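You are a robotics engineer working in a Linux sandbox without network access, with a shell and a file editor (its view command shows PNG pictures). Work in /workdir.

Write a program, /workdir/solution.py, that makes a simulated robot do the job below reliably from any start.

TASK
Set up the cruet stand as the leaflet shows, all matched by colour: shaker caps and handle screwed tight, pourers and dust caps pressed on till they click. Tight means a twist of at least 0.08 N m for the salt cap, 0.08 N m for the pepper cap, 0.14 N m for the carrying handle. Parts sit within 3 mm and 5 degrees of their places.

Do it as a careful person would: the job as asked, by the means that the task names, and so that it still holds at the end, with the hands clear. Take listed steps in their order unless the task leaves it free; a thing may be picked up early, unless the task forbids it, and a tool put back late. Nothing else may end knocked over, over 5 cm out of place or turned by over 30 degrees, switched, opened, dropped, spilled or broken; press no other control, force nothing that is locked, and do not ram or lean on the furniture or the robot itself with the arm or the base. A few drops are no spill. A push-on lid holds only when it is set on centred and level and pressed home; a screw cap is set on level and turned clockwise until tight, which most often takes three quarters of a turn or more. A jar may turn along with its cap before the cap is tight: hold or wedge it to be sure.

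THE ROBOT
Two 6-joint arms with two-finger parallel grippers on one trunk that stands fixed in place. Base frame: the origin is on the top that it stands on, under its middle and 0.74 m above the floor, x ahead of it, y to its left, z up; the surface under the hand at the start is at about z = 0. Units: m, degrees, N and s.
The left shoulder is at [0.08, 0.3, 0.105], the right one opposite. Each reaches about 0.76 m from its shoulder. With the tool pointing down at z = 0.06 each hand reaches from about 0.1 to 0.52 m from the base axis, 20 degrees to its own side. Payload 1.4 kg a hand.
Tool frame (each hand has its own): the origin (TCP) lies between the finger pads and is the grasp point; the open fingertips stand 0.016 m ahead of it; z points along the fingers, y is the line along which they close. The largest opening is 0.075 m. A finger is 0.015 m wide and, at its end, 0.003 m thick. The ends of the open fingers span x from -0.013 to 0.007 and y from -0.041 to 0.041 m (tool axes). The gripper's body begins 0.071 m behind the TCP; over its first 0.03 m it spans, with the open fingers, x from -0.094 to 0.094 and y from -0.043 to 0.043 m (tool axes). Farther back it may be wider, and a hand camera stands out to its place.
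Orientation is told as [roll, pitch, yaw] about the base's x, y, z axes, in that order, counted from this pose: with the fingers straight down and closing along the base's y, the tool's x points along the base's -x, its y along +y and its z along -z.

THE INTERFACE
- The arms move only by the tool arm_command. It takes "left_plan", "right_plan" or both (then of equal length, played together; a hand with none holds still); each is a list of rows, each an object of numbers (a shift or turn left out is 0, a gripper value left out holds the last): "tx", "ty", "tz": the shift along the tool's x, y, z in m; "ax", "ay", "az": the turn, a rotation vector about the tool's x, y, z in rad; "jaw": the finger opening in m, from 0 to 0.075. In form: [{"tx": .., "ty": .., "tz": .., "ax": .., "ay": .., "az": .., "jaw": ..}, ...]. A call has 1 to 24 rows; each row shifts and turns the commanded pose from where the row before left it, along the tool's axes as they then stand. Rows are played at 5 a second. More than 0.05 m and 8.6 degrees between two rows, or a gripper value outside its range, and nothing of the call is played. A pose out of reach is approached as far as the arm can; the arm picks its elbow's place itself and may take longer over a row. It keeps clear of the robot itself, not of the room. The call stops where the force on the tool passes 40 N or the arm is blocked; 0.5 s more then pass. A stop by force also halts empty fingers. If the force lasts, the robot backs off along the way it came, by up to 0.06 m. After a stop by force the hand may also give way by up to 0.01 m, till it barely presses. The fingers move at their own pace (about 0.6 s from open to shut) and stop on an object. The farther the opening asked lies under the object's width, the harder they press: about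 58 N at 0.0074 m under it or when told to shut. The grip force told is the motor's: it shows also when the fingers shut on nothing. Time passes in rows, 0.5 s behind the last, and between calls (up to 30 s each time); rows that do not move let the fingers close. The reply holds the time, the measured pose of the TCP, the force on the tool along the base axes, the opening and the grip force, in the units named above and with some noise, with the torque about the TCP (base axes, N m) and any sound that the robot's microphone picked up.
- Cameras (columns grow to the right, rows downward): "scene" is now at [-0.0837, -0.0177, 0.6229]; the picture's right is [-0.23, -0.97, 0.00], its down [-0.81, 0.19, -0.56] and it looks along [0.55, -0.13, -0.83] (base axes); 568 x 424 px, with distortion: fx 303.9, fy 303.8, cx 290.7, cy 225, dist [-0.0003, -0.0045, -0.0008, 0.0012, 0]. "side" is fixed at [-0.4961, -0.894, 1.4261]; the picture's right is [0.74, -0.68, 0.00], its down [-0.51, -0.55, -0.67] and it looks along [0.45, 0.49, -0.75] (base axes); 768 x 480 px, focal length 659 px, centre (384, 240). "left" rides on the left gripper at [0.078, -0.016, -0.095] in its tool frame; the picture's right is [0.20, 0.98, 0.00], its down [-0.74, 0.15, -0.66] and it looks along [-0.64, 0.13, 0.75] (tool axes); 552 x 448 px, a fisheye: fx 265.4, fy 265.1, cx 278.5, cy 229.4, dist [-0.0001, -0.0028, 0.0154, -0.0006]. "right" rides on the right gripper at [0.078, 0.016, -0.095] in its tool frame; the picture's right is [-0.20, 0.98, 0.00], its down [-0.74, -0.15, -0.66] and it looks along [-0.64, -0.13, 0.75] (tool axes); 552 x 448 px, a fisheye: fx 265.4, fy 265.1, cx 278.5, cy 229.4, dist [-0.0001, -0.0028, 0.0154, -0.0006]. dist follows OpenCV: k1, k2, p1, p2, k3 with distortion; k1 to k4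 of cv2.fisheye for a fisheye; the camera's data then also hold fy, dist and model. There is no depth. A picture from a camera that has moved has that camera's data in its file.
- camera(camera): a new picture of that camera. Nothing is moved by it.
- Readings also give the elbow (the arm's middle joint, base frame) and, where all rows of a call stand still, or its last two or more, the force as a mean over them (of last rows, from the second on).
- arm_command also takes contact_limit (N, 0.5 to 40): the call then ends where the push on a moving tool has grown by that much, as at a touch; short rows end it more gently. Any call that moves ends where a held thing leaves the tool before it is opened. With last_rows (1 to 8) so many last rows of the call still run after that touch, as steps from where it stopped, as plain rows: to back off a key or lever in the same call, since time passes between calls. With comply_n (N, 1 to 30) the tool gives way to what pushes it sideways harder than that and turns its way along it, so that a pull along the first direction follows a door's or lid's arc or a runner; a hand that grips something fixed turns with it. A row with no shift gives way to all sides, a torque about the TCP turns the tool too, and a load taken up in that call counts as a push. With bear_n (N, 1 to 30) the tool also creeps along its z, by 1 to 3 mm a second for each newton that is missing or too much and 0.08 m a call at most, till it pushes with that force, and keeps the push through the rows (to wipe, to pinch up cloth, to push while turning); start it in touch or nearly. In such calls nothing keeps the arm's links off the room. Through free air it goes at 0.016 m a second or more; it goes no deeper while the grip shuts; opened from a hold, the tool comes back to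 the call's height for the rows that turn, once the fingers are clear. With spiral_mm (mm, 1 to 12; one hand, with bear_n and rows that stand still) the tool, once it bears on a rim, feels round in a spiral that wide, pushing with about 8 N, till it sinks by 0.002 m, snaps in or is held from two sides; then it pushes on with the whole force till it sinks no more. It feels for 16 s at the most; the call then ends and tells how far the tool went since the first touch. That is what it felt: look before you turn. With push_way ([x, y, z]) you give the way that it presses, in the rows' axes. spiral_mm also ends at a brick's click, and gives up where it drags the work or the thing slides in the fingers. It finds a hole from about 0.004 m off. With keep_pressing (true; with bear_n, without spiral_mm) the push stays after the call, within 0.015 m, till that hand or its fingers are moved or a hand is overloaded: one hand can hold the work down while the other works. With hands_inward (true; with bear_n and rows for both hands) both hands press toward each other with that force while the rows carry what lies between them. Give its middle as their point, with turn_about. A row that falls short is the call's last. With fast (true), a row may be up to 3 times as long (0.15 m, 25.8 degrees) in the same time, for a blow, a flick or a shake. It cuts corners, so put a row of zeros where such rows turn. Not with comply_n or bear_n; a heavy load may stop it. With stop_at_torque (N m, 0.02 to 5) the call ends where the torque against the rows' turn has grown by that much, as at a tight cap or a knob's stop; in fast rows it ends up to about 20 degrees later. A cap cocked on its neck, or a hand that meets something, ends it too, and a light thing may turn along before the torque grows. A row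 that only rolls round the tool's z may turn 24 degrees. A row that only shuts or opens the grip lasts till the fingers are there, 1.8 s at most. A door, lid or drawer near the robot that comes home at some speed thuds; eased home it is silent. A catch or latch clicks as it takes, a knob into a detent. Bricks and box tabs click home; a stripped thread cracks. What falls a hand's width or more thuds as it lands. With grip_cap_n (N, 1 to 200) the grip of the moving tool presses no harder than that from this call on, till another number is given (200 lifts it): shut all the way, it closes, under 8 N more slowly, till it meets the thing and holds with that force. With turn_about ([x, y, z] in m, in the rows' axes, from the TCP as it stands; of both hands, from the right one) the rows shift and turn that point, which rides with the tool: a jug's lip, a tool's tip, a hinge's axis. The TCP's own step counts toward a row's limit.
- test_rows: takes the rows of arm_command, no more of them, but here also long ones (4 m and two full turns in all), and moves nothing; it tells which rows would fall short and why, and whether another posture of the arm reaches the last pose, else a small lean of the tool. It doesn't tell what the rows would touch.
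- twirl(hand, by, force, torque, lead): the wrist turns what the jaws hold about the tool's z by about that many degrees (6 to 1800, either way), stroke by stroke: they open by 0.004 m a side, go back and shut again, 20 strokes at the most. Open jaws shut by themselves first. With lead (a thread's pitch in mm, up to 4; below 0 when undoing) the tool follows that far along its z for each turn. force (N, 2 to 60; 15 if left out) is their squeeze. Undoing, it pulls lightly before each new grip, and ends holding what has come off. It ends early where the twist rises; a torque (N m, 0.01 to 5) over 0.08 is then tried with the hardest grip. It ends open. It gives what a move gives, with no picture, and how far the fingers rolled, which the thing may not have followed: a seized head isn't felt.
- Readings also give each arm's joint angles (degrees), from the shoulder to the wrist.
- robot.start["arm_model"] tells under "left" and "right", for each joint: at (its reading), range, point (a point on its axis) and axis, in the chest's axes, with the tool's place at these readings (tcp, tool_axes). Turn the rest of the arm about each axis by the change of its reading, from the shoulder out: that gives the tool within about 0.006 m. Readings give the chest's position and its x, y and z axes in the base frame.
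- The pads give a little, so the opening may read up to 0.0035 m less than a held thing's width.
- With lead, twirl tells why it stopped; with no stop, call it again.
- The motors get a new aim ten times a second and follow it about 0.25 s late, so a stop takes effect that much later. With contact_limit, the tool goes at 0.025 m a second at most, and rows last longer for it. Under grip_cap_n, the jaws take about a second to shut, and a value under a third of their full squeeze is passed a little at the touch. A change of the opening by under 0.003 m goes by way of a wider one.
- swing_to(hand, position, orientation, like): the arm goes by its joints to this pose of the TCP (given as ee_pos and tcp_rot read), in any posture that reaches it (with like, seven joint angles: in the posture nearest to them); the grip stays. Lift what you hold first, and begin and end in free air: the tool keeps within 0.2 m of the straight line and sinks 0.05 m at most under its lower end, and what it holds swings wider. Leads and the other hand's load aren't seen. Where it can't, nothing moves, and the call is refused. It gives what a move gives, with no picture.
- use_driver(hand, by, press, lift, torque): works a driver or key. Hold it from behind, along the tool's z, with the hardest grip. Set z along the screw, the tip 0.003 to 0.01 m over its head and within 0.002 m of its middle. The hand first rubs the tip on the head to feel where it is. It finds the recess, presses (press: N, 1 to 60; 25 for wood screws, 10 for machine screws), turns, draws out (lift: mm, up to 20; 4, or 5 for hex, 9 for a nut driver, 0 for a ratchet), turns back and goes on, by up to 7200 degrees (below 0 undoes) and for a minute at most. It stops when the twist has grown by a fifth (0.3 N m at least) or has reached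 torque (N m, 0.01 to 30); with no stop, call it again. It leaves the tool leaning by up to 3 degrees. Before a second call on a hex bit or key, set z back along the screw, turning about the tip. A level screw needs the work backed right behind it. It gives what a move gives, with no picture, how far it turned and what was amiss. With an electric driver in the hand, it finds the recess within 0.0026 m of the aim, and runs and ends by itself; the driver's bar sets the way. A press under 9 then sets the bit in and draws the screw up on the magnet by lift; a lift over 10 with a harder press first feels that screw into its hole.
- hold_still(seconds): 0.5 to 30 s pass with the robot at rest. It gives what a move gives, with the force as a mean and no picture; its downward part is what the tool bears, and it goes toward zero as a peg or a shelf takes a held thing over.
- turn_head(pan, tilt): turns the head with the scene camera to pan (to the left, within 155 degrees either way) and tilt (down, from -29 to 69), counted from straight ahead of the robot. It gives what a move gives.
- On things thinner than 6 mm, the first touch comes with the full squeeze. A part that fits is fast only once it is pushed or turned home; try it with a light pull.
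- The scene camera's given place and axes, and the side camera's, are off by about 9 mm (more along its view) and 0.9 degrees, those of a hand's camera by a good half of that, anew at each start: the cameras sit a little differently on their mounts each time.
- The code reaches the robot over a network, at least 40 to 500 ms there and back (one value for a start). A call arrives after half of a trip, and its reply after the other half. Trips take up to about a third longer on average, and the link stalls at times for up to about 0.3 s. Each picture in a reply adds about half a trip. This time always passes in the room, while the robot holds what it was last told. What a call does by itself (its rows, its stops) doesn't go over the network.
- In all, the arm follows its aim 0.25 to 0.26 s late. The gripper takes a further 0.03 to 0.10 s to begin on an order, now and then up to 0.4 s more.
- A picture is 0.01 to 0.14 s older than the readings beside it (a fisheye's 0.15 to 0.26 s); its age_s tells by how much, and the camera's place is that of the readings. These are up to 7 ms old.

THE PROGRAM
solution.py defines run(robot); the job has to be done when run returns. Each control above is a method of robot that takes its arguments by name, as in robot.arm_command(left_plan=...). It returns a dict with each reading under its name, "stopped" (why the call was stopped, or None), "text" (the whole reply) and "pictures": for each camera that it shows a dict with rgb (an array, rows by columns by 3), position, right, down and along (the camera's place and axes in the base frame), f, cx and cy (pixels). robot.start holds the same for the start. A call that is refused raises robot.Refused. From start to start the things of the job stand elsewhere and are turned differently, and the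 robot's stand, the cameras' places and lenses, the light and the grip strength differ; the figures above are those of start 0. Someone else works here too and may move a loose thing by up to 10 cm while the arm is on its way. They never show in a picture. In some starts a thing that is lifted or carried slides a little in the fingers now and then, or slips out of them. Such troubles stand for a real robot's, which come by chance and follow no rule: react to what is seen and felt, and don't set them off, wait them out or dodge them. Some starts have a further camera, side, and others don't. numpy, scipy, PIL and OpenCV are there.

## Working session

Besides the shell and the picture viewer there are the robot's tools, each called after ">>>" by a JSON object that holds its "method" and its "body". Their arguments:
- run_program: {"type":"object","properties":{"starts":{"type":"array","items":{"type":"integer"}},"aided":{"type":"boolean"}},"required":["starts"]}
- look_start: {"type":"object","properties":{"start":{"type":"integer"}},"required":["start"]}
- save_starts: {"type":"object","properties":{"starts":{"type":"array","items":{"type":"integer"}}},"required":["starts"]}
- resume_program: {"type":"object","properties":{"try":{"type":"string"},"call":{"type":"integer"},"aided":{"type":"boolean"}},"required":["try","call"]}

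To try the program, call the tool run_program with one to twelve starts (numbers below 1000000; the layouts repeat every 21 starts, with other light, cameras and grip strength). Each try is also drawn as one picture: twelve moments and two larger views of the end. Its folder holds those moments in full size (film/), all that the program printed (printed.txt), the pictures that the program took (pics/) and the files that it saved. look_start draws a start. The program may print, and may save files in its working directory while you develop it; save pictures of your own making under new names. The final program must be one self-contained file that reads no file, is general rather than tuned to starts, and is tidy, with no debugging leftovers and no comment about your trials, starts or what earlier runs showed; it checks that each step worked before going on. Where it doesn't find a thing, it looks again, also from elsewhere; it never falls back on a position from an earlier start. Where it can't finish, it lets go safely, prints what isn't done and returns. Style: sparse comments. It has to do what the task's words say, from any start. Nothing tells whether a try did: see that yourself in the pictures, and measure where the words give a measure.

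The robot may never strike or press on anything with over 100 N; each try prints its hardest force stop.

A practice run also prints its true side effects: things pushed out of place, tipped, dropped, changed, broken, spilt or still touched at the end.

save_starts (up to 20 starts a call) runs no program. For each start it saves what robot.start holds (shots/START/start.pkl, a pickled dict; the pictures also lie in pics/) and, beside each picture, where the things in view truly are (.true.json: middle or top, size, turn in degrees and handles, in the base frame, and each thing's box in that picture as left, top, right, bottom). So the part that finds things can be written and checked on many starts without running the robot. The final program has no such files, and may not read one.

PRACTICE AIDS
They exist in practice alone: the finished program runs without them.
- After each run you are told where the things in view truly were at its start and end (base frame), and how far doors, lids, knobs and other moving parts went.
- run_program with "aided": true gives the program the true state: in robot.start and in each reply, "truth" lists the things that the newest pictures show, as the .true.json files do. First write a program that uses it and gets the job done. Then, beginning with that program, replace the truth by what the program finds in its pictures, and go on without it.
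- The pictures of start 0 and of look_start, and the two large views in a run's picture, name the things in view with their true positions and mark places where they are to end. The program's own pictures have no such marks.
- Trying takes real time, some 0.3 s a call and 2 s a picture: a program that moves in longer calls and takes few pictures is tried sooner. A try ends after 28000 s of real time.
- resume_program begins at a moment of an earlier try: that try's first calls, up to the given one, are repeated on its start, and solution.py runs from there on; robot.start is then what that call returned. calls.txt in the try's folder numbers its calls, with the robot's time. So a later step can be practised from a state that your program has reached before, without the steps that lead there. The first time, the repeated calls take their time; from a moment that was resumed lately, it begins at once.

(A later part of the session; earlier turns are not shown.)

```bash
cd /workdir/src; cat bench.py things.py plan.py
```

```text
# ---- The robot at its table: looking, and finding free ways

class Bench:
    CEILING = 0.235

    def __init__(self, robot):
        self.robot, self.belief, self.arms = robot, Belief(), []
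        self.arms = [Arm(self, side) for side in ('left', 'right')]
        self.head = Body(self.belief)
        self.board = Body(self.belief, board_shape(), 'board')
        self.things, self.views = [], []
        self.ceiling, self.clicks = self.CEILING, 0
        self.random = np.random.default_rng(0)

    def call(self, name, **arguments):
        try:
            reply = getattr(self.robot, name)(**arguments)
        except self.robot.Refused as refusal:
            raise Trouble(f'{name} was refused: {refusal}') from None
        self.clicks += any(word in str(reply.get('heard')) for word in ('snap', 'click'))
        for arm in self.arms:
            arm.take(reply)
        return reply

    def other(self, arm):
        return self.arms[arm is self.arms[0]]

    def scene(self):
        return [body for body in [self.board] + self.things if body.local is not None]

    def on_board(self, P, margin=0.0):
        return np.all(np.abs(apply(inv(self.board.pose()), P)[..., :2]) < vec(0.165, 0.43) - margin, -1)

    def floor(self, P):
        """The height of the table, the board or the base under each point."""
        if self.board.local is None:
            return np.full(P.shape[:-1], BOARD_TOP)
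        on_base = np.all(np.abs(apply(inv(self.things[0].pose()), P)[..., :2]) < (0.075, 0.1), -1)
        return self.board.pose()[2, 3] + BOARD_TOP * self.on_board(P) + BASE_TOP * on_base

    def resting(self, shape, R, point):
        """The pose of a shape that is turned by R and let down with its middle over the point."""
        T = pose(point - R @ shape.middle, R)
        P = apply(T, shape.corners)
        return raised(T, np.max(self.floor(P) - P[:, 2]))

    def turn_head(self, pan, tilt):
        self.call('turn_head', pan=pan, tilt=tilt)
        self.head.local = None

    def views_from(self, *arms):
        """New pictures from the hands' cameras and, for None, from the head's."""
        time.sleep(0.35)
        pictures = []
        for arm in arms:
            name = arm.side if arm else 'scene'
            pictures.append(Picture(self.robot.camera(camera=name)['pictures'][name]))
            if arm:
                arm.moved_to(arm.chain.ik(pictures[-1].given @ inv(arm.mount))[0])
            elif self.head.local is None:
                self.head.put(pictures[-1].given, spread(7, 8, 0.7, 0.7))
        return [self.view(picture, arm) for picture, arm in zip(pictures, arms)]

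    def view(self, picture, arm):
        shapes = [(PALM, a.pose()) for a in self.arms] + [(f.shape, f.pose()) for a in self.arms for f in a.fingers]
        balls = []
        for a in self.arms:
            rest = a.balls()[2 * len(FINGER_BALLS) + len(PALM_BALLS):]
            balls += [rest[6:] if a is arm else rest + (0, 0, 0, 0.002), [(*(a.chain.foot - (0, 0, z)), 0.058) for z in (0, 0.06)]]
        return View(picture, arm.camera if arm else self.head, shapes, np.vstack(balls))

    def look(self, *cameras, thing=None, guesses=()):
        """Correct the estimate by new pictures. Of the guesses at where a thing has got to, the one that fits best is taken."""
        views = self.views_from(*cameras)
        before, best = self.belief.save(), None
        for guess in (None, *guesses):
            self.belief.restore(before)
            if guess:
                thing.put(*guess)
            sightings = self.agree(views)
            score = quality([s for s in sightings if s.body is thing])
            if best is None or score > best[0] + 0.03:
                best = score, sightings, self.belief.save()
            trace('      guess', thing and thing.name, '%.2f' % score, level=2)
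            if best[0] > 0.7:
                break
        self.belief.restore(best[2])
        self.keep(views)
        return best[1]

    def agree(self, views):
        """Align with the views; where one does not fit, doubt the arm that took it and then leave it out."""
        before = self.belief.save()
        for doubt in (0.6, 2.0, None):
            sightings = self.belief.align(views, self.scene(), self.scene())
            poor = [v for v in views if quality([s for s in sightings if s.view is v]) < 0.36]
            if not poor:
                return sightings
            self.belief.restore(before)
            for view in poor if doubt else ():
                (view.camera.carrier or view.camera).loosen(spread(4, 4, 1, 1) * doubt)
        views = [v for v in views if v not in poor]
        return self.belief.align(views, self.scene(), self.scene())

    def keep(self, views):
        for view in views:
            view.freeze(self.board)
        self.views = (self.views + views)[-8:]

    def clearance(self, arm, q, jaw, moved=(), spare=(), others=True, load=True):
        """Least distance of the arm at each posture from everything, and the same with some grace for what may be near."""
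        hand, (links, link_radii), T = arm.hand_balls(jaw), arm.link_balls(q), arm.chain.fk(q)
        if arm.load and load:
            hand = np.vstack([np.c_[apply(arm.load.local, arm.load.skin), np.zeros(len(arm.load.skin))], hand])
        P = np.concatenate([apply(T, hand[:, :3]), links], 1)
        radii = np.r_[hand[:, 3], link_radii]
        hard = P[..., 2] - radii
        hard[:, :len(hand)] -= self.ceiling
        soft = hard + 0.012
        poses = dict(moved)
        obstacles = [(b.shape, poses.get(b, b.pose()), b in spare or b is self.board) for b in self.scene() if b in poses or not b.rides_on(arm)]
        obstacles += [(MAST, np.eye(4), False)] + [(PEDESTAL, pose(a.chain.foot), False) for a in self.arms]
        for shape, M, near in obstacles:
            L = (P - M[:3, 3]) @ M[:3, :3]
            close = np.all((L > shape.low - 0.03 - radii[:, None]) & (L < shape.high + 0.03 + radii[:, None]), -1)
            if shape is PEDESTAL and np.allclose(M[:3, 3], arm.chain.foot):
                close[:, len(hand):] = False
            d = shape.distance(L[close]) - np.broadcast_to(radii, close.shape)[close]
            hard[close], soft[close] = np.minimum(hard[close], d), np.minimum(soft[close], d + 0.008 * near)
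        rest = [(P[:, :len(hand):3], radii[:len(hand):3], links[:, :8], link_radii[:8]),
                (P[:, len(hand) - 1:len(hand)], radii[len(hand) - 1:len(hand)], links[:, :9], link_radii[:9])]
        if others:
            balls = self.other(arm).balls()
            big = radii > 0.0065
            balls = np.vstack([balls[:2 * len(FINGER_BALLS):5], balls[2 * len(FINGER_BALLS):]])
            some = big | (np.arange(len(radii)) % 4 == 0)
            rest.append((P[:, some], radii[some] + 0.012, balls[None, :, :3], balls[:, 3]))
        apart, freedom = np.min([ball_gap(*pair) for pair in rest], 0).clip(max=0.03), arm.freedom(q, jaw)
        return np.min([hard.min(1), apart, freedom], 0), np.min([soft.min(1), apart, freedom + 0.008], 0)

    def exits(self, arm, q):
        """Postures above and behind q, by which a way may leave it or reach it."""
        T = arm.chain.fk(q)
        back = unit((arm.chain.foot - T[:3, 3]) * (1, 1, 0))
        shifts = [rise * UP + retreat * back for rise in (0.03, 0.06, 0.1, 0.15, 0.2) for retreat in (0, 0.06, 0.12)]
        return arm.eased([pose(shift) @ T for shift in shifts + [-0.05 * T[:3, 2], 0.05 * back]])

    def route(self, arm, goal, widening=0.2):
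        """The shortest way to the goal posture, through a net of postures, that keeps clear of everything."""
        ends, jaw = np.array([arm.posture(), goal]), arm.width
        tips, room = arm.chain.fk(ends)[:, :3, 3], self.clearance(arm, ends, jaw)[0]
        most_tilt = arm.load and tilt_of(arm.chain.fk(ends) @ arm.load.local).max() + 27

        def free(q):
            T = arm.chain.fk(q)
            away = norm(T[:, None, :3, 3] - tips, axis=2) + 0.1 * np.abs(q[:, None] - ends).max(2)
            clear = self.clearance(arm, q, jaw)[0] >= np.minimum((np.minimum(room, 0.012) - 0.002 + widening * away).min(1), 0.02)
            return clear & (tilt_of(T @ arm.load.local) <= most_tilt) if arm.load else clear

        share = self.random.uniform(-0.2, 1.2, (120, 1))
        high = ends[0] + share * (goal - ends[0]) + self.random.normal(0, 0.25, (120, 6))
        high[:, 1:4] = np.radians(self.random.uniform((-50, 50, 10), (25, 125, 85), (120, 3)))
        stops = np.vstack([*self.exits(arm, ends[0]), *self.exits(arm, goal), high[arm.chain.margin(high) > 5]])
        stops = np.vstack([ends, stops[free(stops)][:70]])
        P = arm.chain.fk(stops)[:, :3, 3]
        lengths = norm(P[:, None] - P, axis=2) + 0.05 * np.abs(stops[:, None] - stops).sum(2) + 0.03
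        legs = {}
        for _ in range(500):
            before, way, here = dijkstra(lengths, indices=1, return_predecessors=True)[1], [], 0
            while here != 1:
                there = before[here]
                if there < 0:
                    return self.route(arm, goal, widening / 3) if widening > 0.03 else None
                if (here, there) not in legs:
                    steps = np.abs(stops[there] - stops[here]) @ vec(0.5, 0.5, 0.5, 0.3, 0.2, 0.12) / 0.012
                    legs[here, there] = np.linspace(stops[here], stops[there], 3 + int(steps))
                    if not (free(legs[here, there][1::6]).all() and free(legs[here, there]).all()):
                        lengths[here, there] = lengths[there, here] = 0
                        break
                way.append(legs[here, there])
                here = there
            else:
                return way
        return None

    def open_to(self, arm, jaw):
        if abs(jaw - arm.width) > 0.003:
            if self.clearance(arm, arm.posture()[None], jaw)[0][0] < 0.003:
                self.rise(arm)
            arm.set_jaw(jaw)

    def travel(self, arm, goal, insist=True):
        """Go to the goal posture; if there is no way, get the other arm out of it."""
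        paths, other = self.route(arm, goal), self.other(arm)
        if paths is None and insist and not other.grip and not self.parked(other):
            self.travel(other, self.rest_posture(other), False)
            paths = self.route(arm, goal)
        if paths is None:
            raise Trouble(f'the {arm.side} arm finds no free way')
        self.drive(arm, paths)

    def drive(self, arm, paths):
        arm.follow(paths, 0.7 if arm.load else 1.0)
        if np.degrees(np.abs(arm.posture() - paths[-1][-1]).max()) > 3.5:
            raise Trouble(f'the {arm.side} arm was stopped on its way')

    def rise(self, arm):
        """Straight up until the fingers are above everything that may stand on the table."""
        T = arm.pose()
        arm.pass_through([raised(T, dz) for dz in np.arange(0.02, self.CEILING + 0.06 - T[2, 3], 0.02)], 1.0)

    def rest_posture(self, arm):
        return np.radians([20 * arm.outward, -32, 78, 92, 0, 0])

    def parked(self, arm):
        return np.degrees(np.abs(arm.posture() - self.rest_posture(arm)).max()) < 8

    def park(self, arm):
        if not self.parked(arm):
            self.travel(arm, self.rest_posture(arm))

    def viewpoints(self, arm, points, distance, elevation, through=(), unlike=()):
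        """The best postures from which the hand's camera sees the points, about that far and that steeply."""
        n, target, random, other = 12000, points.mean(0), self.random, self.other(arm)
        shapes = [(b.shape, inv(b.pose())) for b in self.scene() + other.fingers if b not in through] + [(PALM, inv(other.pose()))]
        own = [(f.shape, pose((0, -sign * arm.OPEN / 2, 0))) for f, sign in zip(arm.fingers, (1, -1))] + [(PALM, np.eye(4))]
        links = other.balls()[2 * len(FINGER_BALLS) + len(PALM_BALLS):]

        def rank(q):
            T = arm.chain.fk(q)
            eyes, P = apply(T, arm.camera.local[:3, 3]), apply(inv(T), points)
            rays, way = unit(apply(inv(arm.camera.local), P)), unit(target - eyes)
            hidden = (rays[..., 2] < 0.58) | (np.abs(rays[..., 1]) > 0.71)
            for shape, M in own:
                hidden |= shape.hides(apply(M, arm.camera.local[:3, 3]), apply(M, P.reshape(-1, 3)), 0.003).reshape(hidden.shape)
            for k, point in enumerate(points):
                hidden[:, k] |= passes(point, eyes, links[:, :3], links[:, 3])
                for shape, M in shapes:
                    hidden[:, k] |= shape.hides(apply(M, point), apply(M, eyes))
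            cost = 6 * hidden.mean(1) + 2.5 * np.abs(np.log(norm(target - eyes, axis=1) / distance)) + 0.15 * np.abs(q - arm.posture()).sum(1)
            cost += ((np.degrees(np.arcsin(-way[:, 2])) - elevation) / 22) ** 2 + 4 * (1 - rays.mean(1) @ vec(0, -0.26, 0.966))
            for eye in unlike:
                cost += 4 * (way @ unit(target - eye)) ** 2
            best = np.argsort(cost)[:250]
            return q[best[self.clearance(arm, q[best], arm.OPEN)[0] > 0.018]]

        R = rotz(random.uniform(0, 360, n)) @ roty(90 + np.clip(elevation + random.normal(0, 15, n), 8, 88)) @ rotz(random.uniform(0, 360, n))
        eyes = target - R[..., 2] * distance * random.uniform(0.9, 1.8, (n, 1))
        q, margins = arm.chain.ik(pose(eyes, R @ roty(random.uniform(-35, 35, n)) @ rotx(random.uniform(-40, 5, n))) @ inv(arm.camera.local))
        q = q[margins > 5][:1200]
        for step in (6, 3, 0):
            q = rank(q)[:20] if len(q) else q
            if len(q) and step:
                near = np.repeat(q, 400 // len(q), 0)
                near += np.radians(step) * random.normal(size=near.shape)
                q = np.vstack([q, near[arm.chain.margin(near) > 5]])
        return q

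    def peer(self, arm, points, distance, elevation, **wishes):
        self.open_to(arm, arm.OPEN)
        for farther in (1, 1.2, 1.5):
            for q in self.viewpoints(arm, points, distance * farther, elevation, **wishes)[:1]:
                paths = self.route(arm, q)
                if paths:
                    self.drive(arm, paths)
                    return True
            trace('   no viewpoint', arm.side, farther)
        return False


def ball_gap(A, a, B, b):
    square = np.sum(A * A, -1)[:, :, None] + np.sum(B * B, -1)[:, None] - 2 * A @ np.swapaxes(B, 1, 2)
    return (np.sqrt(np.maximum(square, 0)) - a[:, None] - b).min((1, 2))


def around(point, radius, height=0.0):
    return point + np.vstack([circle(radius, z, n=6) for z in (-height, height)] + [np.zeros(3)])


# ---- The parts, the ways to hold them and their seats

class Grip:
    """The part's axis, at a height, runs between the pads so far ahead of the TCP; the hand leans from that axis.
    Flats repeat with a period and square up when gripped. In mm and degrees."""

    def __init__(self, height, lean, cost, width, period=0, ahead=13, span=None):
        self.lean, self.cost, self.period = lean, cost, period
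        self.height, self.width, self.ahead, self.span = vec(height, width, ahead, span or width) / 1000

    def tools(self, azimuths):
        return tool_pose(self.height * UP, np.asarray(azimuths, float), self.lean) @ pose(-self.ahead * UP)

    def azimuths(self):
        return np.arange(0, 360, self.period or 15)

    def opening(self, spare):
        return min(self.span + spare, Arm.OPEN)


def grips(heights, leans, best, *rest, cost=0.0, **options):
    return [Grip(h, lean, cost + 0.3 * k + abs(lean - best) / 50, *rest, **options) for k, h in enumerate(heights) for lean in leans]


STEEP = (-40, -30, -15, 0, 10, 20, 30, 40, 50)
ASKEW = (-135, -125, -110, -90, -70, -55, 60, 75, 90, 110, 125, 135, 150, 180, -150)
KINDS = {
    'shaker': (shaker_shape, grips((28, 34), STEEP, 10, 38, 90) + grips((30,), ASKEW, 90, 38, 90, 5, cost=2), 1.0, 40),
    'cruet': (cruet_shape, grips((55, 66), STEEP, 10, 46, 90) + grips((55,), ASKEW, 90, 46, 90, 5, cost=2), 1.5, 45),
    'cap': (cap_shape, grips((6, 8), STEEP, 10, 35) + grips((8,), ASKEW, 90, 35, ahead=12, cost=2), 0.1, 25),
    'pourer': (pourer_shape, grips((19, 21), STEEP, 10, 26) + grips((20,), ASKEW, 90, 26, ahead=11, cost=2), 0.1, 25),
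    'dust cap': (dust_cap_shape, grips((8, 11), STEEP, 10, 15) + grips((11,), ASKEW, 90, 15, cost=2), 0.0, 20),
    'handle': (handle_shape, grips((100, 85), (60, 70, 80, 90), 70, 7.8, ahead=9) + grips((100, 80, 65, 50), (70, 80, 90, -90), 70, 7.8, cost=1)
               + grips((176,), range(-30, 71, 10), 30, 6, 180, 0, 52, cost=1), 0.8, 50)}

SEATED_GRIPS = {'cap': grips((6,), (0, 10, 20, 30), 10, 35), 'pourer': grips((31,), STEEP, 10, 10.7, span=26),
                'handle': grips((105, 95), (70, 80), 75, 7.8, ahead=5, span=14)}
RING_GRIPS = grips((176,), (20, 30, 40, 50, 60), 30, 6, 180, -4, 52)


class Thing(Body):
    def __init__(self, belief, name, kind, colour):
        make, self.grips, self.weight, self.squeeze = KINDS[kind]
        super().__init__(belief, make(colour), name)
        self.kind, self.colour, self.tried, self.good = kind, colour, [], 0.45 if kind == 'handle' else 0.55
        self.symmetry = {'shaker': 90, 'cruet': 90, 'handle': 180}.get(kind, 0)
        rings = [circle(half[0], z, middle, 8) if is_round else rectangle(*half[:2], z, middle)
                 for middle, half, is_round in self.shape.blocks
                 for z in np.linspace(middle[2] - half[2], middle[2] + half[2], 2 + int(half[2] / 0.01))]
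        self.skin = np.vstack(rings)

    def attitudes(self, step):
        """The turns in which it can rest: upright first, then on its side and on its head."""
        side = rotx(92) if self.kind == 'handle' else roty(90)
        upright = [rotz(yaw) for yaw in range(0, self.symmetry or 1, step)]
        return upright + [rotz(yaw) @ side for yaw in range(0, 360, step)] + [roty(180)] * ('cap' in self.kind)


class Seat:
    """Where a part belongs on its host, how deep it goes in and how high it rests until it is fastened, in mm."""

    def __init__(self, thing, host, at, depth, rest=0, pitch=0, snaps=False):
        self.thing, self.host, self.local = thing, host, pose(np.divide(at, 1000))
        self.depth, self.rest, self.pitch = vec(depth, rest, pitch) / 1000
        self.snaps, self.done = snaps, False

    def pose(self):
        return self.host.pose() @ self.local

    def miss(self):
        """Where the part is, counted from its seat."""
        return inv(self.pose()) @ self.thing.pose()

    def height(self):
        return self.miss()[2, 3]

    def level(self, height=None):
        """The pose on the seat's axis at a height, by default the part's own, turned as the part is."""
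        M = self.miss()
        yaw = yaw_of(M) - (wrap(yaw_of(M), 90) if self.thing.symmetry == 90 else 0)
        return self.pose() @ pose((M[2, 3] if height is None else height) * UP, rotz(yaw))

    def entered(self):
        if self.thing.local is None or self.host.local is None:
            return False
        M = self.miss()
        return -0.003 < M[2, 3] < self.depth - 0.002 and norm(M[:2, 3]) < 0.003 and tilt_of(M) < 8


# ---- Choosing a grasp

STANDOFF = 0.04
SPARE = 0.019


def backed(T, distance):
    return T @ pose(-distance * UP)


def rotation(deg):
    return pose(R=rotz(deg))


def rate(bench, arm, thing, T, holds, jaw, lift):
    """The cost of holding the thing at pose T by each of the holds; inf where that can't be done."""
    tools = T @ holds
    q, margins = arm.chain.ik(np.stack([tools, backed(tools, STANDOFF), raised(tools, lift)]))
    cost = np.full(len(tools), np.inf)
    ok = np.flatnonzero((margins[0] > 3) & (margins.min(0) > 2))
    if len(ok):
        there = bench.clearance(arm, q[:2, ok].reshape(-1, 6), jaw, {thing: T}, [thing], False, False)
        above = bench.clearance(arm, q[2, ok], jaw, {thing: raised(T, lift)}, [thing], False, False)
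        hard, soft = [np.minimum(a.reshape(2, -1).min(0), b) for a, b in zip(there, above)]
        strain = 1.5 * ramp(margins.min(0)[ok], 10, 2) + 0.3 * np.abs(q[0, ok, 4]) + 0.15 * np.abs(q[0, ok, 5])
        cost[ok] = np.where(hard > 0.0008, strain + 4 * ramp(soft, 0.016, 0.002) ** 2, np.inf)
    return cost


def best_hold(bench, arm, grip, thing, T, spare, lift):
    """The least cost of holding the thing at pose T by the grip, and that hold in the thing's frame."""
    azimuths = grip.azimuths()
    if grip.period == 180:
        azimuths = np.add.outer(azimuths, (0, -20, 20, -35, 35)).ravel()
    elif not grip.period:
        azimuths = azimuths + np.degrees(np.arctan2(T[2, 1], T[2, 0]))
    cost = rate(bench, arm, thing, T, grip.tools(azimuths), grip.opening(spare), lift)
    cost += np.abs(wrap(azimuths, grip.period)) / 30 if grip.period else 0
    return cost.min() + 3 * ramp(norm(T[:2, 3] - arm.chain.foot[:2]), 0.5, 0.8), grip.tools(azimuths[cost.argmin()])


def best_spin(bench, arm, T, lift):
    """How the held thing is best turned about its axis to be set down at T."""
    thing = arm.load
    flat = thing.symmetry == 90 or thing.symmetry == 180 and tilt_of(T) > 45
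    spins = rotation(np.arange(0, 360, thing.symmetry if flat else 7.5))
    cost = rate(bench, arm, thing, T, spins @ inv(thing.local), arm.grip.opening(0.012), lift)
    if cost.min() == np.inf:
        raise Trouble(f'the {thing.name} cannot be set down as it is held')
    return spins[cost.argmin()]


def ways_to_hold(bench, thing, grips):
    ways = [(grip.cost + 1.5 * thing.tried.count((arm, grip)), arm, grip) for arm in bench.arms for grip in grips]
    return sorted(ways, key=lambda way: way[0])


def plan_grasp(bench, thing, grips, goal=None, lift=0.0):
    """The cheapest arm, grip and hold by which to take the thing and, if there is a goal, to set it down there."""
    best = (np.inf,)
    for cost, arm, grip in ways_to_hold(bench, thing, grips):
        if cost < best[0]:
            pick, hold = best_hold(bench, arm, grip, thing, thing.pose(), SPARE, 0.03)
            cost += pick
            if cost < best[0] and goal is not None:
                cost += best_hold(bench, arm, grip, thing, goal, 0.012, lift)[0]
            if cost < best[0]:
                best = cost, arm, grip, hold
    return best[1:]


def free_places(bench, thing):
    """Poses in which the thing can rest on the board: for each way of lying, the freest place before each arm."""
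    spots = np.c_[grid(0.39, 0.03), np.zeros(27 ** 2)]
    spots = apply(bench.board.pose(), spots[(np.abs(spots[:, 0] + 0.02) < 0.11) & (np.abs(spots[:, 1]) > 0.1)])
    for R in thing.attitudes(30):
        poses = np.array([bench.resting(thing.shape, R, spot) for spot in spots])
        P = apply(poses, thing.skin).reshape(-1, 3)
        room = [b.shape.distance(apply(inv(b.pose()), P)) for b in bench.things if b is not thing and b.local is not None]
        room += [norm((P - apply(bench.board.pose(), vec(x, y, 0) / 1000))[:, :2], axis=1) - 0.016 for x, y in HOLDERS]
        room = np.where(bench.on_board(P, 0.015), np.min(room, 0), -1).reshape(len(spots), -1).min(1)
        for arm in bench.arms:
            worth = np.minimum(room, 0.07) - 0.15 * np.abs(norm(spots[:, :2] - arm.chain.foot[:2], axis=1) - 0.3)
            worth[np.sign(spots[:, 1] - bench.board.pose()[1, 3]) != arm.outward] = -1
            if room[worth.argmax()] > 0.02:
                yield poses[worth.argmax()]


def plan_regrasp(bench, thing, goal, lift):
    """The first of the cheapest series of moves, by way of free places, that gets the thing to the goal."""
    ways, places = ways_to_hold(bench, thing, thing.grips), list(free_places(bench, thing))
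    own = np.array([way[0] for way in ways]) + 4

    def costs(T, spare=SPARE, height=0.03):
        return np.array([best_hold(bench, arm, grip, thing, T, spare, height)[0] for _, arm, grip in ways])

    there, last = np.array([costs(T) for T in places]).reshape(-1, len(ways)), costs(goal, 0.012, lift)
    onward = last
    for _ in range(3):
        total = there + (there + own + onward).min(1, keepdims=True)
        onward = np.minimum(last, total.min(0, initial=np.inf))
    total = total + own + costs(thing.pose())
    if total.min(initial=np.inf) == np.inf:
        raise Trouble(f'the {thing.name} cannot be grasped where it lies')
    place, way = np.unravel_index(total.argmin(), total.shape)
    _, arm, grip = ways[way]
    return arm, grip, best_hold(bench, arm, grip, thing, thing.pose(), SPARE, 0.03)[1], places[place]


def plan_stroke(bench, seat, grips):
    """The arm, grip and tool pose (from the seat, at no height) that begin the longest clockwise stroke, and its angle."""
    best = (0,)
    for cost, arm, grip in ways_to_hold(bench, seat.thing, grips):
        holds = grip.tools(yaw_of(seat.miss()) * bool(grip.period) - np.arange(0, 360, 10))
        costs = np.tile(rate(bench, arm, seat.thing, seat.level(), inv(rotation(yaw_of(seat.miss()))) @ holds, grip.opening(SPARE), 0.0), 2)
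        for start in (0, 1, 17, 18, 19, 35) if grip.period else range(36):
            run = costs[start:start + (5 if grip.period else 20)]
            count = np.argmin(np.r_[run < 4.5, False])
            worth = count > 1 and 10 + count - 2 * cost - 2 * run[:count].mean() - abs(wrap(start, 18)) * bool(grip.period)
            if worth > best[0]:
                best = worth, arm, grip, holds[start], 10 * (count - 1)
    if len(best) == 1:
        raise Trouble(f'there is no room to turn the {seat.thing.name}')
    return best[1:]
```

```bash
cd /workdir/src; cat find.py dev.py x5.py
```

```text
# ---- Finding the things

def merit(s):
    return 0.55 * s.support + 0.45 * s.contrast


def dots(view, T):
    """How plainly the ring of six holes shows on top of a cap, from -1 to 1; 0 if its top is turned away."""
    back = inv(view.pose()) @ T
    ring = circle(0.0068, 0.016, n=36)[None] + np.c_[grid(0.003, 0.001), np.zeros(49)][:, None]
    light = np.log(view.picture.sample(view.picture.project(apply(back, ring)), view.picture.rgb).sum(-1) + 30)
    waves = np.abs(np.fft.rfft(light)) / 18
    facing = -unit(back[:3, 3]) @ back[:3, 2]
    return ramp(facing, 0.3, 0.6) * (2 * ramp(np.max(waves[:, 6] - waves[:, [4, 5, 7, 8]].mean(1)), 0.008, 0.03) - 1)


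class Finder:
    def __init__(self, bench, base, seats):
        self.bench, self.belief, self.base, self.seats = bench, bench.belief, base, seats
        self.things = sorted((seat.thing for seat in seats), key=lambda thing: (thing.kind == 'handle', -thing.girth))
        self.sure, self.fresh = set(), list(bench.arms)

    def update(self, *suspects):
        """Look round until each thing has been seen well, by the head and then by a hand."""
        bench = self.bench
        bench.views = []
        self.sure -= set(suspects)
        for camera in self.vantages():
            self.examine(bench.views_from(camera)[0], camera is not None)
            heights = [thing.shape.high[2] + 0.033 for thing in self.things if thing not in self.sure and (thing.local is None or thing.kind == 'handle')]
            bench.ceiling = max(heights, default=0)
        bench.ceiling = 0
        bench.turn_head(0, 60)

    def lost(self):
        return [thing for thing in [self.base] + self.things if thing.local is None]

    def vantages(self):
        bench = self.bench
        for pan in (0, -45, 45):
            if not pan or self.lost():
                bench.turn_head(pan, 60)
                yield None
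        while self.fresh and self.base.local is not None:
            arm = self.fresh.pop(0)
            for offset, distance in (((0, 0.12, 0.03), 0.34), ((-0.06, 0.25, 0.03), 0.28)):
                yield from self.visit(around(apply(self.base.pose(), vec(*offset) * (1, arm.outward, 1)), 0.06), distance, 50)
        spots = [vec(x, side * y, 0.03) for x, y in ((0.25, 0.45), (0.08, 0.52), (0.2, 0.15), (0.42, 0.35), (0.42, 0.1), (0.05, 0.15)) for side in (-1, 1)]
        visits = dict.fromkeys(self.things, 0)
        while self.base.local is not None:
            waiting = [thing for thing in self.things if thing.local is not None and thing not in self.sure and visits[thing] < 3]
            if waiting:
                thing = max(waiting, key=lambda thing: (thing.kind == 'handle', -visits[thing]))
                eyes = [view.pose()[:3, 3] for view in bench.views[-1:] if visits[thing]]
                visits[thing] += 1
                yield from self.visit(apply(thing.pose(), thing.skin[::len(thing.skin) // 12]), 0.15 + 1.2 * thing.shape.radius, 50, through=[thing], unlike=eyes)
            elif self.lost() and spots:
                yield from self.visit(around(spots.pop(0), 0.06), 0.3, 50)
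            else:
                break

    def visit(self, points, distance, elevation, **wishes):
        bench = self.bench
        for arm in sorted(bench.arms, key=lambda arm: norm(points.mean(0) - arm.chain.foot)):
            try:
                bench.park(bench.other(arm))
                if bench.peer(arm, points, distance, elevation, **wishes):
                    yield arm
                    return
            except Trouble as trouble:
                print(trouble)

    def examine(self, view, by_hand):
        bench, belief, base = self.bench, self.belief, self.base
        if base.local is None and not self.find_base(view):
            return
        before = belief.cov.copy()
        seen = {s.body: s for s in bench.agree([view]) or belief.sightings([view], bench.scene(), bench.scene())}
        earlier = {}
        for thing in self.things:
            s = seen.get(thing)
            if s and s.share > 0.5 and not plausible(s):
                self.sure.discard(thing)
            if thing not in self.sure and (thing.local is None or s and s.share > 0.5) and not any(b.carrier is thing for b in self.things):
                earlier[thing] = thing.local is not None and (thing.pose(), np.sqrt(np.diag(before)[thing.span]), thing.carrier)
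        for thing in earlier:
            thing.local = None
        found = {thing: self.search(thing, view, guess) for thing, guess in earlier.items()}
        belief.cov = before
        for thing, place in found.items():
            if place:
                thing.put(*place)
        self.sort_spices(view)
        for s in bench.agree([view]):
            clear = s.share > 0.6 and s.body in self.things and s.body.girth * s.scale > 6
            if by_hand and clear and merit(s) > s.body.good and len(belief.sightings(bench.views, [s.body], bench.scene())):
                self.sure.add(s.body)
        bench.keep([view])

    def find_base(self, view):
        bench, base, best = self.bench, self.base, (0.4, None)
        felts = [(apply(seat.local, vec(0.008, 0, 0)), seat.thing.colour) for seat in self.seats if seat.host is base and not seat.pitch]
        for T in self.sketches(view, base, [rotz(yaw) for yaw in range(0, 180, 12)])[:4]:
            saved = self.belief.save()
            base.put(T, spread(8, 0.3, 0.1, 5))
            sightings = self.belief.align([view], [base], [])
            for turned in (base.pose(), base.pose() @ rotation(180)) if sightings else ():
                uv = view.picture.project(apply(inv(view.pose()) @ turned, np.array([at for at, _ in felts])))
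                match = np.mean([view.picture.sample(uv[None], view.picture.colour(colour))[0, k] for k, (_, colour) in enumerate(felts)])
                best = max(best, (0.7 * sightings[0].support + 0.3 * match, turned), key=lambda pair: pair[0])
            self.belief.restore(saved)
        trace('base', best[0])
        if best[1] is not None:
            bench.board.put(best[1] @ inv(BASE_ON_BOARD), spread(10, 0.5, 0.05, 2))
            base.put(best[1], spread(3, 0.2, 0.05, 1), bench.board)
        return best[1] is not None

    def sort_spices(self, view):
        """Of two parts that differ only in colour, the bluer one is for the salt."""
        for salt, pepper in [(a, b) for a in self.things for b in self.things if (a.kind, a.colour, b.colour) == (b.kind, BLUE, DARK)]:
            if salt.local is not None and pepper.local is not None and not {salt, pepper} & self.sure:
                P = np.array([salt.centre(), pepper.centre()])
                colours = view.picture.sample(view.picture.project(apply(inv(view.pose()), P))[None], blur(view.picture.rgb, 2))[0] + 8
                if view.shows(P, []).all() and np.diff(np.log(colours[:, 2] / colours[:, 0]))[0] > 0.1:
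                    for thing, T in ((salt, pepper.pose()), (pepper, salt.pose())):
                        thing.put(T, self.doubt(thing, T), self.bench.board)

    def search(self, thing, view, guess):
        """Put the thing where it fits this view and the earlier ones best, if it fits anywhere."""
        bench, belief = self.bench, self.belief
        poses = self.handle_sketches(view, thing) if thing.kind == 'handle' else self.sketches(view, thing, thing.attitudes(15))
        best = thing.good - 0.08, None
        for T, sigma, carrier in [guess] * bool(guess) + [(T, self.doubt(thing, T), bench.board) for T in poses[:5]]:
            saved = belief.save()
            thing.put(T, sigma, carrier)
            sightings = belief.align(bench.views[-4:] + [view], [thing], bench.scene())
            weights = [min(s.w.sum(), 60) * s.share for s in sightings]
            marks = [merit(s) + (0.15 * dots(s.view, thing.pose()) if thing.kind == 'cap' else 0) for s in sightings]
            score = np.dot(weights, marks) / (sum(weights) + 1) - 0.03 * (tilt_of(T) > 5)
            trace('      try', thing.name, thing.centre() * 1000, 't%.0f' % tilt_of(thing.pose()), '%.2f' % score, np.round(marks, 2), level=2)
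            if score > best[0]:
                best = score + 0.02, (thing.pose(), np.maximum(sigma, self.doubt(thing, T)), carrier)
            belief.restore(saved)
        if best[1]:
            thing.put(*best[1])
        return best[1]

    def doubt(self, thing, T):
        """How far off the pose of a thing that has just been found may be."""
        P, board = apply(T, thing.shape.corners), self.bench.board.pose()
        holders = apply(board, np.c_[HOLDERS, np.zeros(len(HOLDERS))] / 1000)
        if 5 < tilt_of(T) < 175:
            return spread(5, 3, 8, 10)
        uneven = np.ptp(self.bench.floor(P)) > 0.005 or norm((T[:3, 3] - holders)[:, :2], axis=1).min() < 0.015
        return spread(5, 2.5, 1, 10) if uneven else spread(5, 0.2, 0.1, 10)

    def within_reach(self, P):
        feet = np.min([norm((P - arm.chain.foot)[..., :2], axis=-1) for arm in self.bench.arms], 0)
        ahead = 0 if self.bench.board.local is None else apply(inv(self.bench.board.pose()), P)[..., 0]
        return (feet > 0.075) & (feet < 0.6) & (P[..., 0] > -0.1) & (np.abs(P[..., 1]) < 0.75) & (ahead < 0.16)

    def unexplained(self, view, bodies):
        """At half resolution: the pixels' rays, and which of them meet neither the robot nor the bodies."""
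        eye, rays = view.pose(), view.picture.all_rays()
        rays = rays @ eye[:3, :3].T
        P = eye[:3, 3] + rays * (eye[2, 3] / np.maximum(-rays[..., 2:], eye[2, 3]))
        free = view.shows(P.reshape(-1, 3), bodies).reshape(P.shape[:2])
        return rays, cv2.erode(free.astype(np.float32), np.ones((3, 3)))

    def seeds(self, view, thing):
        """Pixels where the thing's colour stands out in a patch of its size."""
        family = {BLUE, DARK} if thing.colour in (BLUE, DARK) else {thing.colour}
        akin = [b for b in self.things if b.local is not None and b.colour in family]
        rays, free = self.unexplained(view, akin)
        eye, colour = view.pose()[:3, 3], view.picture.colour(thing.colour)[::2, ::2] * free
        distance = (eye[2] - BOARD_TOP - thing.shape.middle[2]) / np.maximum(-rays[..., 2], 1e-3)
        size = thing.girth * view.picture.focal[0] / np.maximum(distance, 0.05) / 2
        levels = np.array([blur(colour, 0.7 * 2 ** (k / 2)) for k in range(12)])
        level = np.clip(np.round(2 * np.log2(size / 1.2)), 0, 9).astype(int)
        response = np.take_along_axis(levels[:-2] - levels[2:], level[None], 0)[0] * self.within_reach(eye + rays * distance[..., None])
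        rows, columns = np.indices(response.shape)
        for _ in range(4):
            row, column = np.unravel_index(response.argmax(), response.shape)
            if response[row, column] > 0.06:
                yield 2.0 * vec(column, row)
            response[np.hypot(rows - row, columns - column) < 1.5 * size[row, column]] = 0

    def along_ray(self, view, uv, shape, R):
        eye = view.pose()
        ray, height = eye[:3, :3] @ view.picture.rays(uv), shape.middle[2]
        for _ in range(3):
            T = self.bench.resting(shape, R, eye[:3, 3] + ray * (height - eye[2, 3]) / ray[2])
            height = apply(T, shape.middle)[2]
        return T

    def sketches(self, view, thing, attitudes):
        """Resting poses in which the thing's outline roughly encloses its colour, the best first."""
        rated, others = [], self.bench.scene()
        for uv in self.seeds(view, thing):
            floor = self.bench.floor(around(apply(self.along_ray(view, uv, thing.shape, np.eye(3)), thing.shape.middle), 0.025))
            leaning = [rotz(yaw) @ roty(30) for yaw in range(0, 360, 45)] * int(np.ptp(floor) > 0.005 and thing is not self.base)
            kinds = {}
            for R in attitudes + leaning:
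                T = self.along_ray(view, uv, thing.shape, R)
                s = Sighting(view, thing.shape, T, others)
                if np.sum(s.colours != PLAIN) > 5 and s.share > 0.4:
                    size = thing.girth * s.scale
                    shifts = grid(0.8 * size, max(1, size / 5))
                    contrast = np.subtract(*s.place(T).colouring(shifts, max(1.5, size / 7)))
                    kinds.setdefault(round(float(tilt_of(T))), []).append((contrast.max(), uv + shifts[contrast.argmax()], R))
            rated += [max(kind, key=lambda sketch: sketch[0]) for kind in kinds.values()]
        rated.sort(key=lambda sketch: -sketch[0])
        return [self.along_ray(view, uv, thing.shape, R) for contrast, uv, R in rated if contrast > 0.25]

    def handle_sketches(self, view, thing):
        """Poses in which the rod and the ring run along streaks in the picture, the best first."""
        picture, back = view.picture, inv(view.pose())
        free = self.unexplained(view, [b for b in self.things + [self.base] if b.local is not None])[1]
        a = np.radians(np.arange(15, 360, 30))
        ring = np.c_[0.023 * np.sin(a), 0 * a, 0.176 + 0.023 * np.cos(a)], np.c_[np.cos(a), 0 * a, -np.sin(a)]
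        rod = np.outer(np.linspace(0.01, 0.145, 10), UP), np.tile(UP, (10, 1))

        def evidence(T, part):
            uv, on = [picture.project(apply(back @ T, part[0] + d * part[1])) for d in (0, 1e-3)]
            across, along = picture.grain(uv, unit(on - uv)[..., ::-1] * (1, -1), True)
            shown = picture.sample(uv / 2, free) * picture.covers(uv)
            return np.sum(shown * np.clip(across - along, -0.1, 0.6), -1) / (0.75 * shown.sum(-1) + 0.25 * len(part[0]))

        def peaks(points, score, count):
            for _ in range(count):
                best = score.argmax()
                yield best
                score = np.where(norm(points - points[best], axis=1) < 0.012, -1, score)

        ground = np.c_[grid(0.75, 0.003), np.zeros(501 ** 2)]
        ground = ground[self.within_reach(ground)]
        ground[:, 2] = self.bench.floor(ground)
        ground = ground[picture.covers(picture.project(apply(back, ground)), -40)]
        rated = []
        for R, lead, pivot, rise, step in ((np.eye(3), rod, 0, 0, 15), (rotx(92), ring, 0.176, 0.004, 2)) if len(ground) else ():
            points = ground + rise * UP
            score = np.concatenate([evidence(pose(some, R) @ pose(-pivot * UP), lead) for some in np.array_split(points, 8)])
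            for k in peaks(points, score, 40):
                T = pose(points[k], rotz(np.arange(0, 360, step)) @ R) @ pose(-pivot * UP)
                both = np.array([evidence(T, rod), evidence(T, ring)])
                worth = both.min(0) + both.sum(0) / 2
                rated.append((worth.max(), T[worth.argmax()]))
        rated.sort(key=lambda sketch: -sketch[0])
        trace('      handle', [round(float(worth), 2) for worth, _ in rated[:5]], level=2)
        return [T for worth, T in rated if worth > 0.25]


# ---- development only
import pickle, re, os, traceback


class Logged:
    def __init__(s, robot):
        s.r = robot; s.start = robot.start; s.Refused = robot.Refused; s.log = [('start', {}, robot.start)]; s.truth = {}; s.note(robot.start); s.t = 0

    def note(s, r):
        for t in r.get('truth', []): s.truth[t['name']] = t
        s.t = r.get('time_s', getattr(s, 't', 0)); s.last = r if 'time_s' in r else s.last

    def __getattr__(s, name):
        def f(**k):
            try:
                r = getattr(s.r, name)(**k)
            except s.Refused as e:
                s.log.append((name, k, {'refused': str(e)})); print('REFUSED', name, e); raise
            s.log.append((name, k, r)); s.note(r); odd(name, r)
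            return r
        return f

    def save(s):
        out = []
        for n, k, r in s.log:
            r = dict(r)
            if 'pictures' in r: r['pictures'] = {c: dict(p, rgb=cv2.imencode('.png', p['rgb'])[1]) for c, p in r['pictures'].items()}
            out.append((n, k, r))
        pickle.dump(out, open('log.pkl', 'wb'))


np.set_printoptions(suppress=True, precision=2, linewidth=220)


def true_pose(t, body):
    tilt, yaw = t.get('tilt', 0), t['yaw']
    if 'base' in t['name'] or 'board' in t['name']:
        return pose((t['centre'][0], t['centre'][1], t['foot_top_z'][0]), rotz(yaw + 90))
    R = rotz(yaw) @ (rotx(tilt) if 'handle' in t['name'] else roty(tilt))
    if 'cap' in t['name'] and 8 < tilt < 45 and t['centre'][2] < 0.025: R = roty(-tilt)
    return pose(np.array(t['centre']) - R @ body.shape.middle, R)


def from_truth(job, truth):
    b = job.bench
    b.board.put(true_pose(truth['cruet board'], b.board), spread(8, 0.5, 0.05, 1))
    job.base.put(true_pose(truth['cruet base'], job.base), spread(1, 0.2, 0.05, 0.5), b.board)
    for s in job.seats:
        t = s.thing; T = true_pose(truth[t.name], t)
        t.put(T, spread(5, 0.2, 0.1, 5) if tilt_of(T) < 1 or tilt_of(T) > 179 else spread(5, 3, 8, 10), b.board)


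DEV = {}


def odd(name, r):
    if name == 'camera': return
    lines = [l for l in r['text'].split('\n') if not re.match(r'(time_s|left_|right_|chest|head pan|truth|(left|right) joints allow|stops so far|heard)', l) and l.strip()]
    if lines or r['stopped'] or r.get('heard'): trace('   TEXT', (r['stopped'] or ' / '.join(lines))[:110], r.get('heard') or '')


def trace(*a, seat=None, level=0):
    if 'robot' not in DEV: return
    r = DEV['robot']; extra = ''
    if seat and seat.thing.local is None: seat = None
    if seat and r.truth:
        m = seat.miss(); t, h = r.truth[seat.thing.name], r.truth[seat.host.name if seat.host.name != 'base' else 'cruet base']
        H = true_pose(dict(h, tilt=0), seat.host); S = H @ seat.local
        d = (np.array(t['centre']) - apply(S, seat.thing.shape.middle)) * 1000
        e = (seat.thing.centre() - apply(seat.pose(), seat.thing.shape.middle)) * 1000
        extra = f"| est {e.round(1)} t{tilt_of(m):.1f} y{yaw_of(m):.1f} true {d.round(0)} t{t['tilt']} y{wrap(t['yaw'] - h['yaw']):.0f}"
    elif seat:
        m = seat.miss(); extra = f"| est {(m[:3, 3] * 1000).round(1)} t{tilt_of(m):.1f} y{yaw_of(m):.1f}"
    print(f"[{len(r.log) - 1} {r.t:.0f}s]", *[np.round(x, 1) if isinstance(x, (np.ndarray, float)) else x for x in a], extra, file=DEV['out'], flush=True)


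def hook(robot):
    DEV['robot'] = robot = Logged(robot); DEV['out'] = open('trace.txt', 'w'); depth = [0]
    look = Bench.look

    def plain(x):
        if isinstance(x, (Body, Linkage)): return ('member', x.belief.members.index(x))
        if isinstance(x, Grip): return ('grip', vars(x))
        if isinstance(x, (list, tuple)): return ('list', [plain(y) for y in x])
        return ('raw', x)

    def record(cls, name):
        f = getattr(cls, name)

        def g(self, *a, **k):
            if not depth[0]:
                robot.log[-1][2].setdefault('events', []).append((cls.__name__, name, plain(self) if cls is Body else plain(a[0].grip) if cls is Job else None, plain(a), {n: plain(v) for n, v in k.items()}))
            depth[0] += 1
            try: return f(self, *a, **k)
            finally: depth[0] -= 1
        setattr(cls, name, g)

    def logged_look(self, *cameras, **k):
        out = look(self, *cameras, **k); log = robot.log
        for k, view in enumerate(self.views[-len(cameras):]):
            mine = [s for s in out if s.view is view]
            log[len(log) - len(cameras) + k][2]['overlay'] = [(s.body.name, s.uv.astype(np.float32), s.support, s.filled, s.share) for s in mine]
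            if quality(mine) < 0.42: trace('   POOR VIEW', k, '%.2f' % quality(mine))
        return out
    Bench.look = logged_look
    for cls, names in ((Job, ('attach', 'detach')), (Body, ('loosen', 'put')), (Bench, ('look', 'views_from'))):
        for name in names: record(cls, name)
    return robot


class Finder:
    def __init__(s, bench, base, seats): s.bench, s.base, s.seats, s.first = bench, base, seats, True

    def update(s):
        b = s.bench; robot = b.robot
        if s.first:
            s.first = False
            b.turn_head(0, 60); robot.camera(camera='scene')
            b.board.put(true_pose(robot.truth['cruet board'], b.board), spread(8, 0.5, 0.05, 1))
            s.base.put(true_pose(robot.truth['cruet base'], s.base), spread(1, 0.2, 0.05, 0.5), b.board)
            s.truthful([])
            b.look(None)
            for arm in b.arms:
                for offset, distance in (((0, 0.12, 0.03), 0.34), ((-0.06, 0.25, 0.03), 0.28)):
                    b.peer(arm, around(apply(s.base.pose(), vec(*offset) * (1, arm.outward, 1)), 0.06), distance, 50)
                    b.look(arm)
                if arm.outward < 0:
                    for p in ((0.25, -0.42, 0.1), (0.12, -0.52, 0.02), (0.2, -0.3, 0.1)):
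                        b.peer(arm, around(vec(*p), 0.06), 0.3, 45); b.look(arm)
                b.park(arm)
            b.turn_head(-50, 55); b.look(None); b.turn_head(0, 60)
            s.truthful([x.thing for x in s.seats if x.thing.local is None]); b.keep_high = False
        else:
            S = b.look(None)
            s.truthful([x.thing for x in s.seats if not x.entered()], True)

    def truthful(s, things, check=False):
        b = s.bench; truth = b.robot.truth
        off = s.base.pose()[:3, 3] - true_pose(truth['cruet base'], s.base)[:3, 3]
        if norm(off) > 0.02: print('BASE MOVED', off); s.base.put(true_pose(truth['cruet base'], s.base), spread(8, .2, .05, 3), b.board); off = 0 * off
        for t in things or [x.thing for x in s.seats if x.thing.name in truth]:
            T = pose(off) @ true_pose(truth[t.name], t)
            if check and t.local is not None and norm(t.centre() - apply(T, t.shape.middle)) < 0.006: continue
            if check: print('REFOUND', t.name, truth[t.name]['centre'], truth[t.name]['tilt'], None if t.local is None else t.centre())
            t.put(T, spread(4, 0.2, 0.1, 5) if tilt_of(T) < 1 or tilt_of(T) > 179 else spread(4, 3, 8, 10), b.board)


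def run(robot):
    robot = hook(robot)
    try:
        job = Job(robot)
        job.prepare(); job.finder.update()
        for seat in job.seats:
            job.complete(seat)
            if not seat.done: break
        job.empty_hands(); job.clear_hands()
        print('done', sum(s.done for s in job.seats), 't', robot.t)
    except Exception:
        traceback.print_exc()
    robot.save()
```

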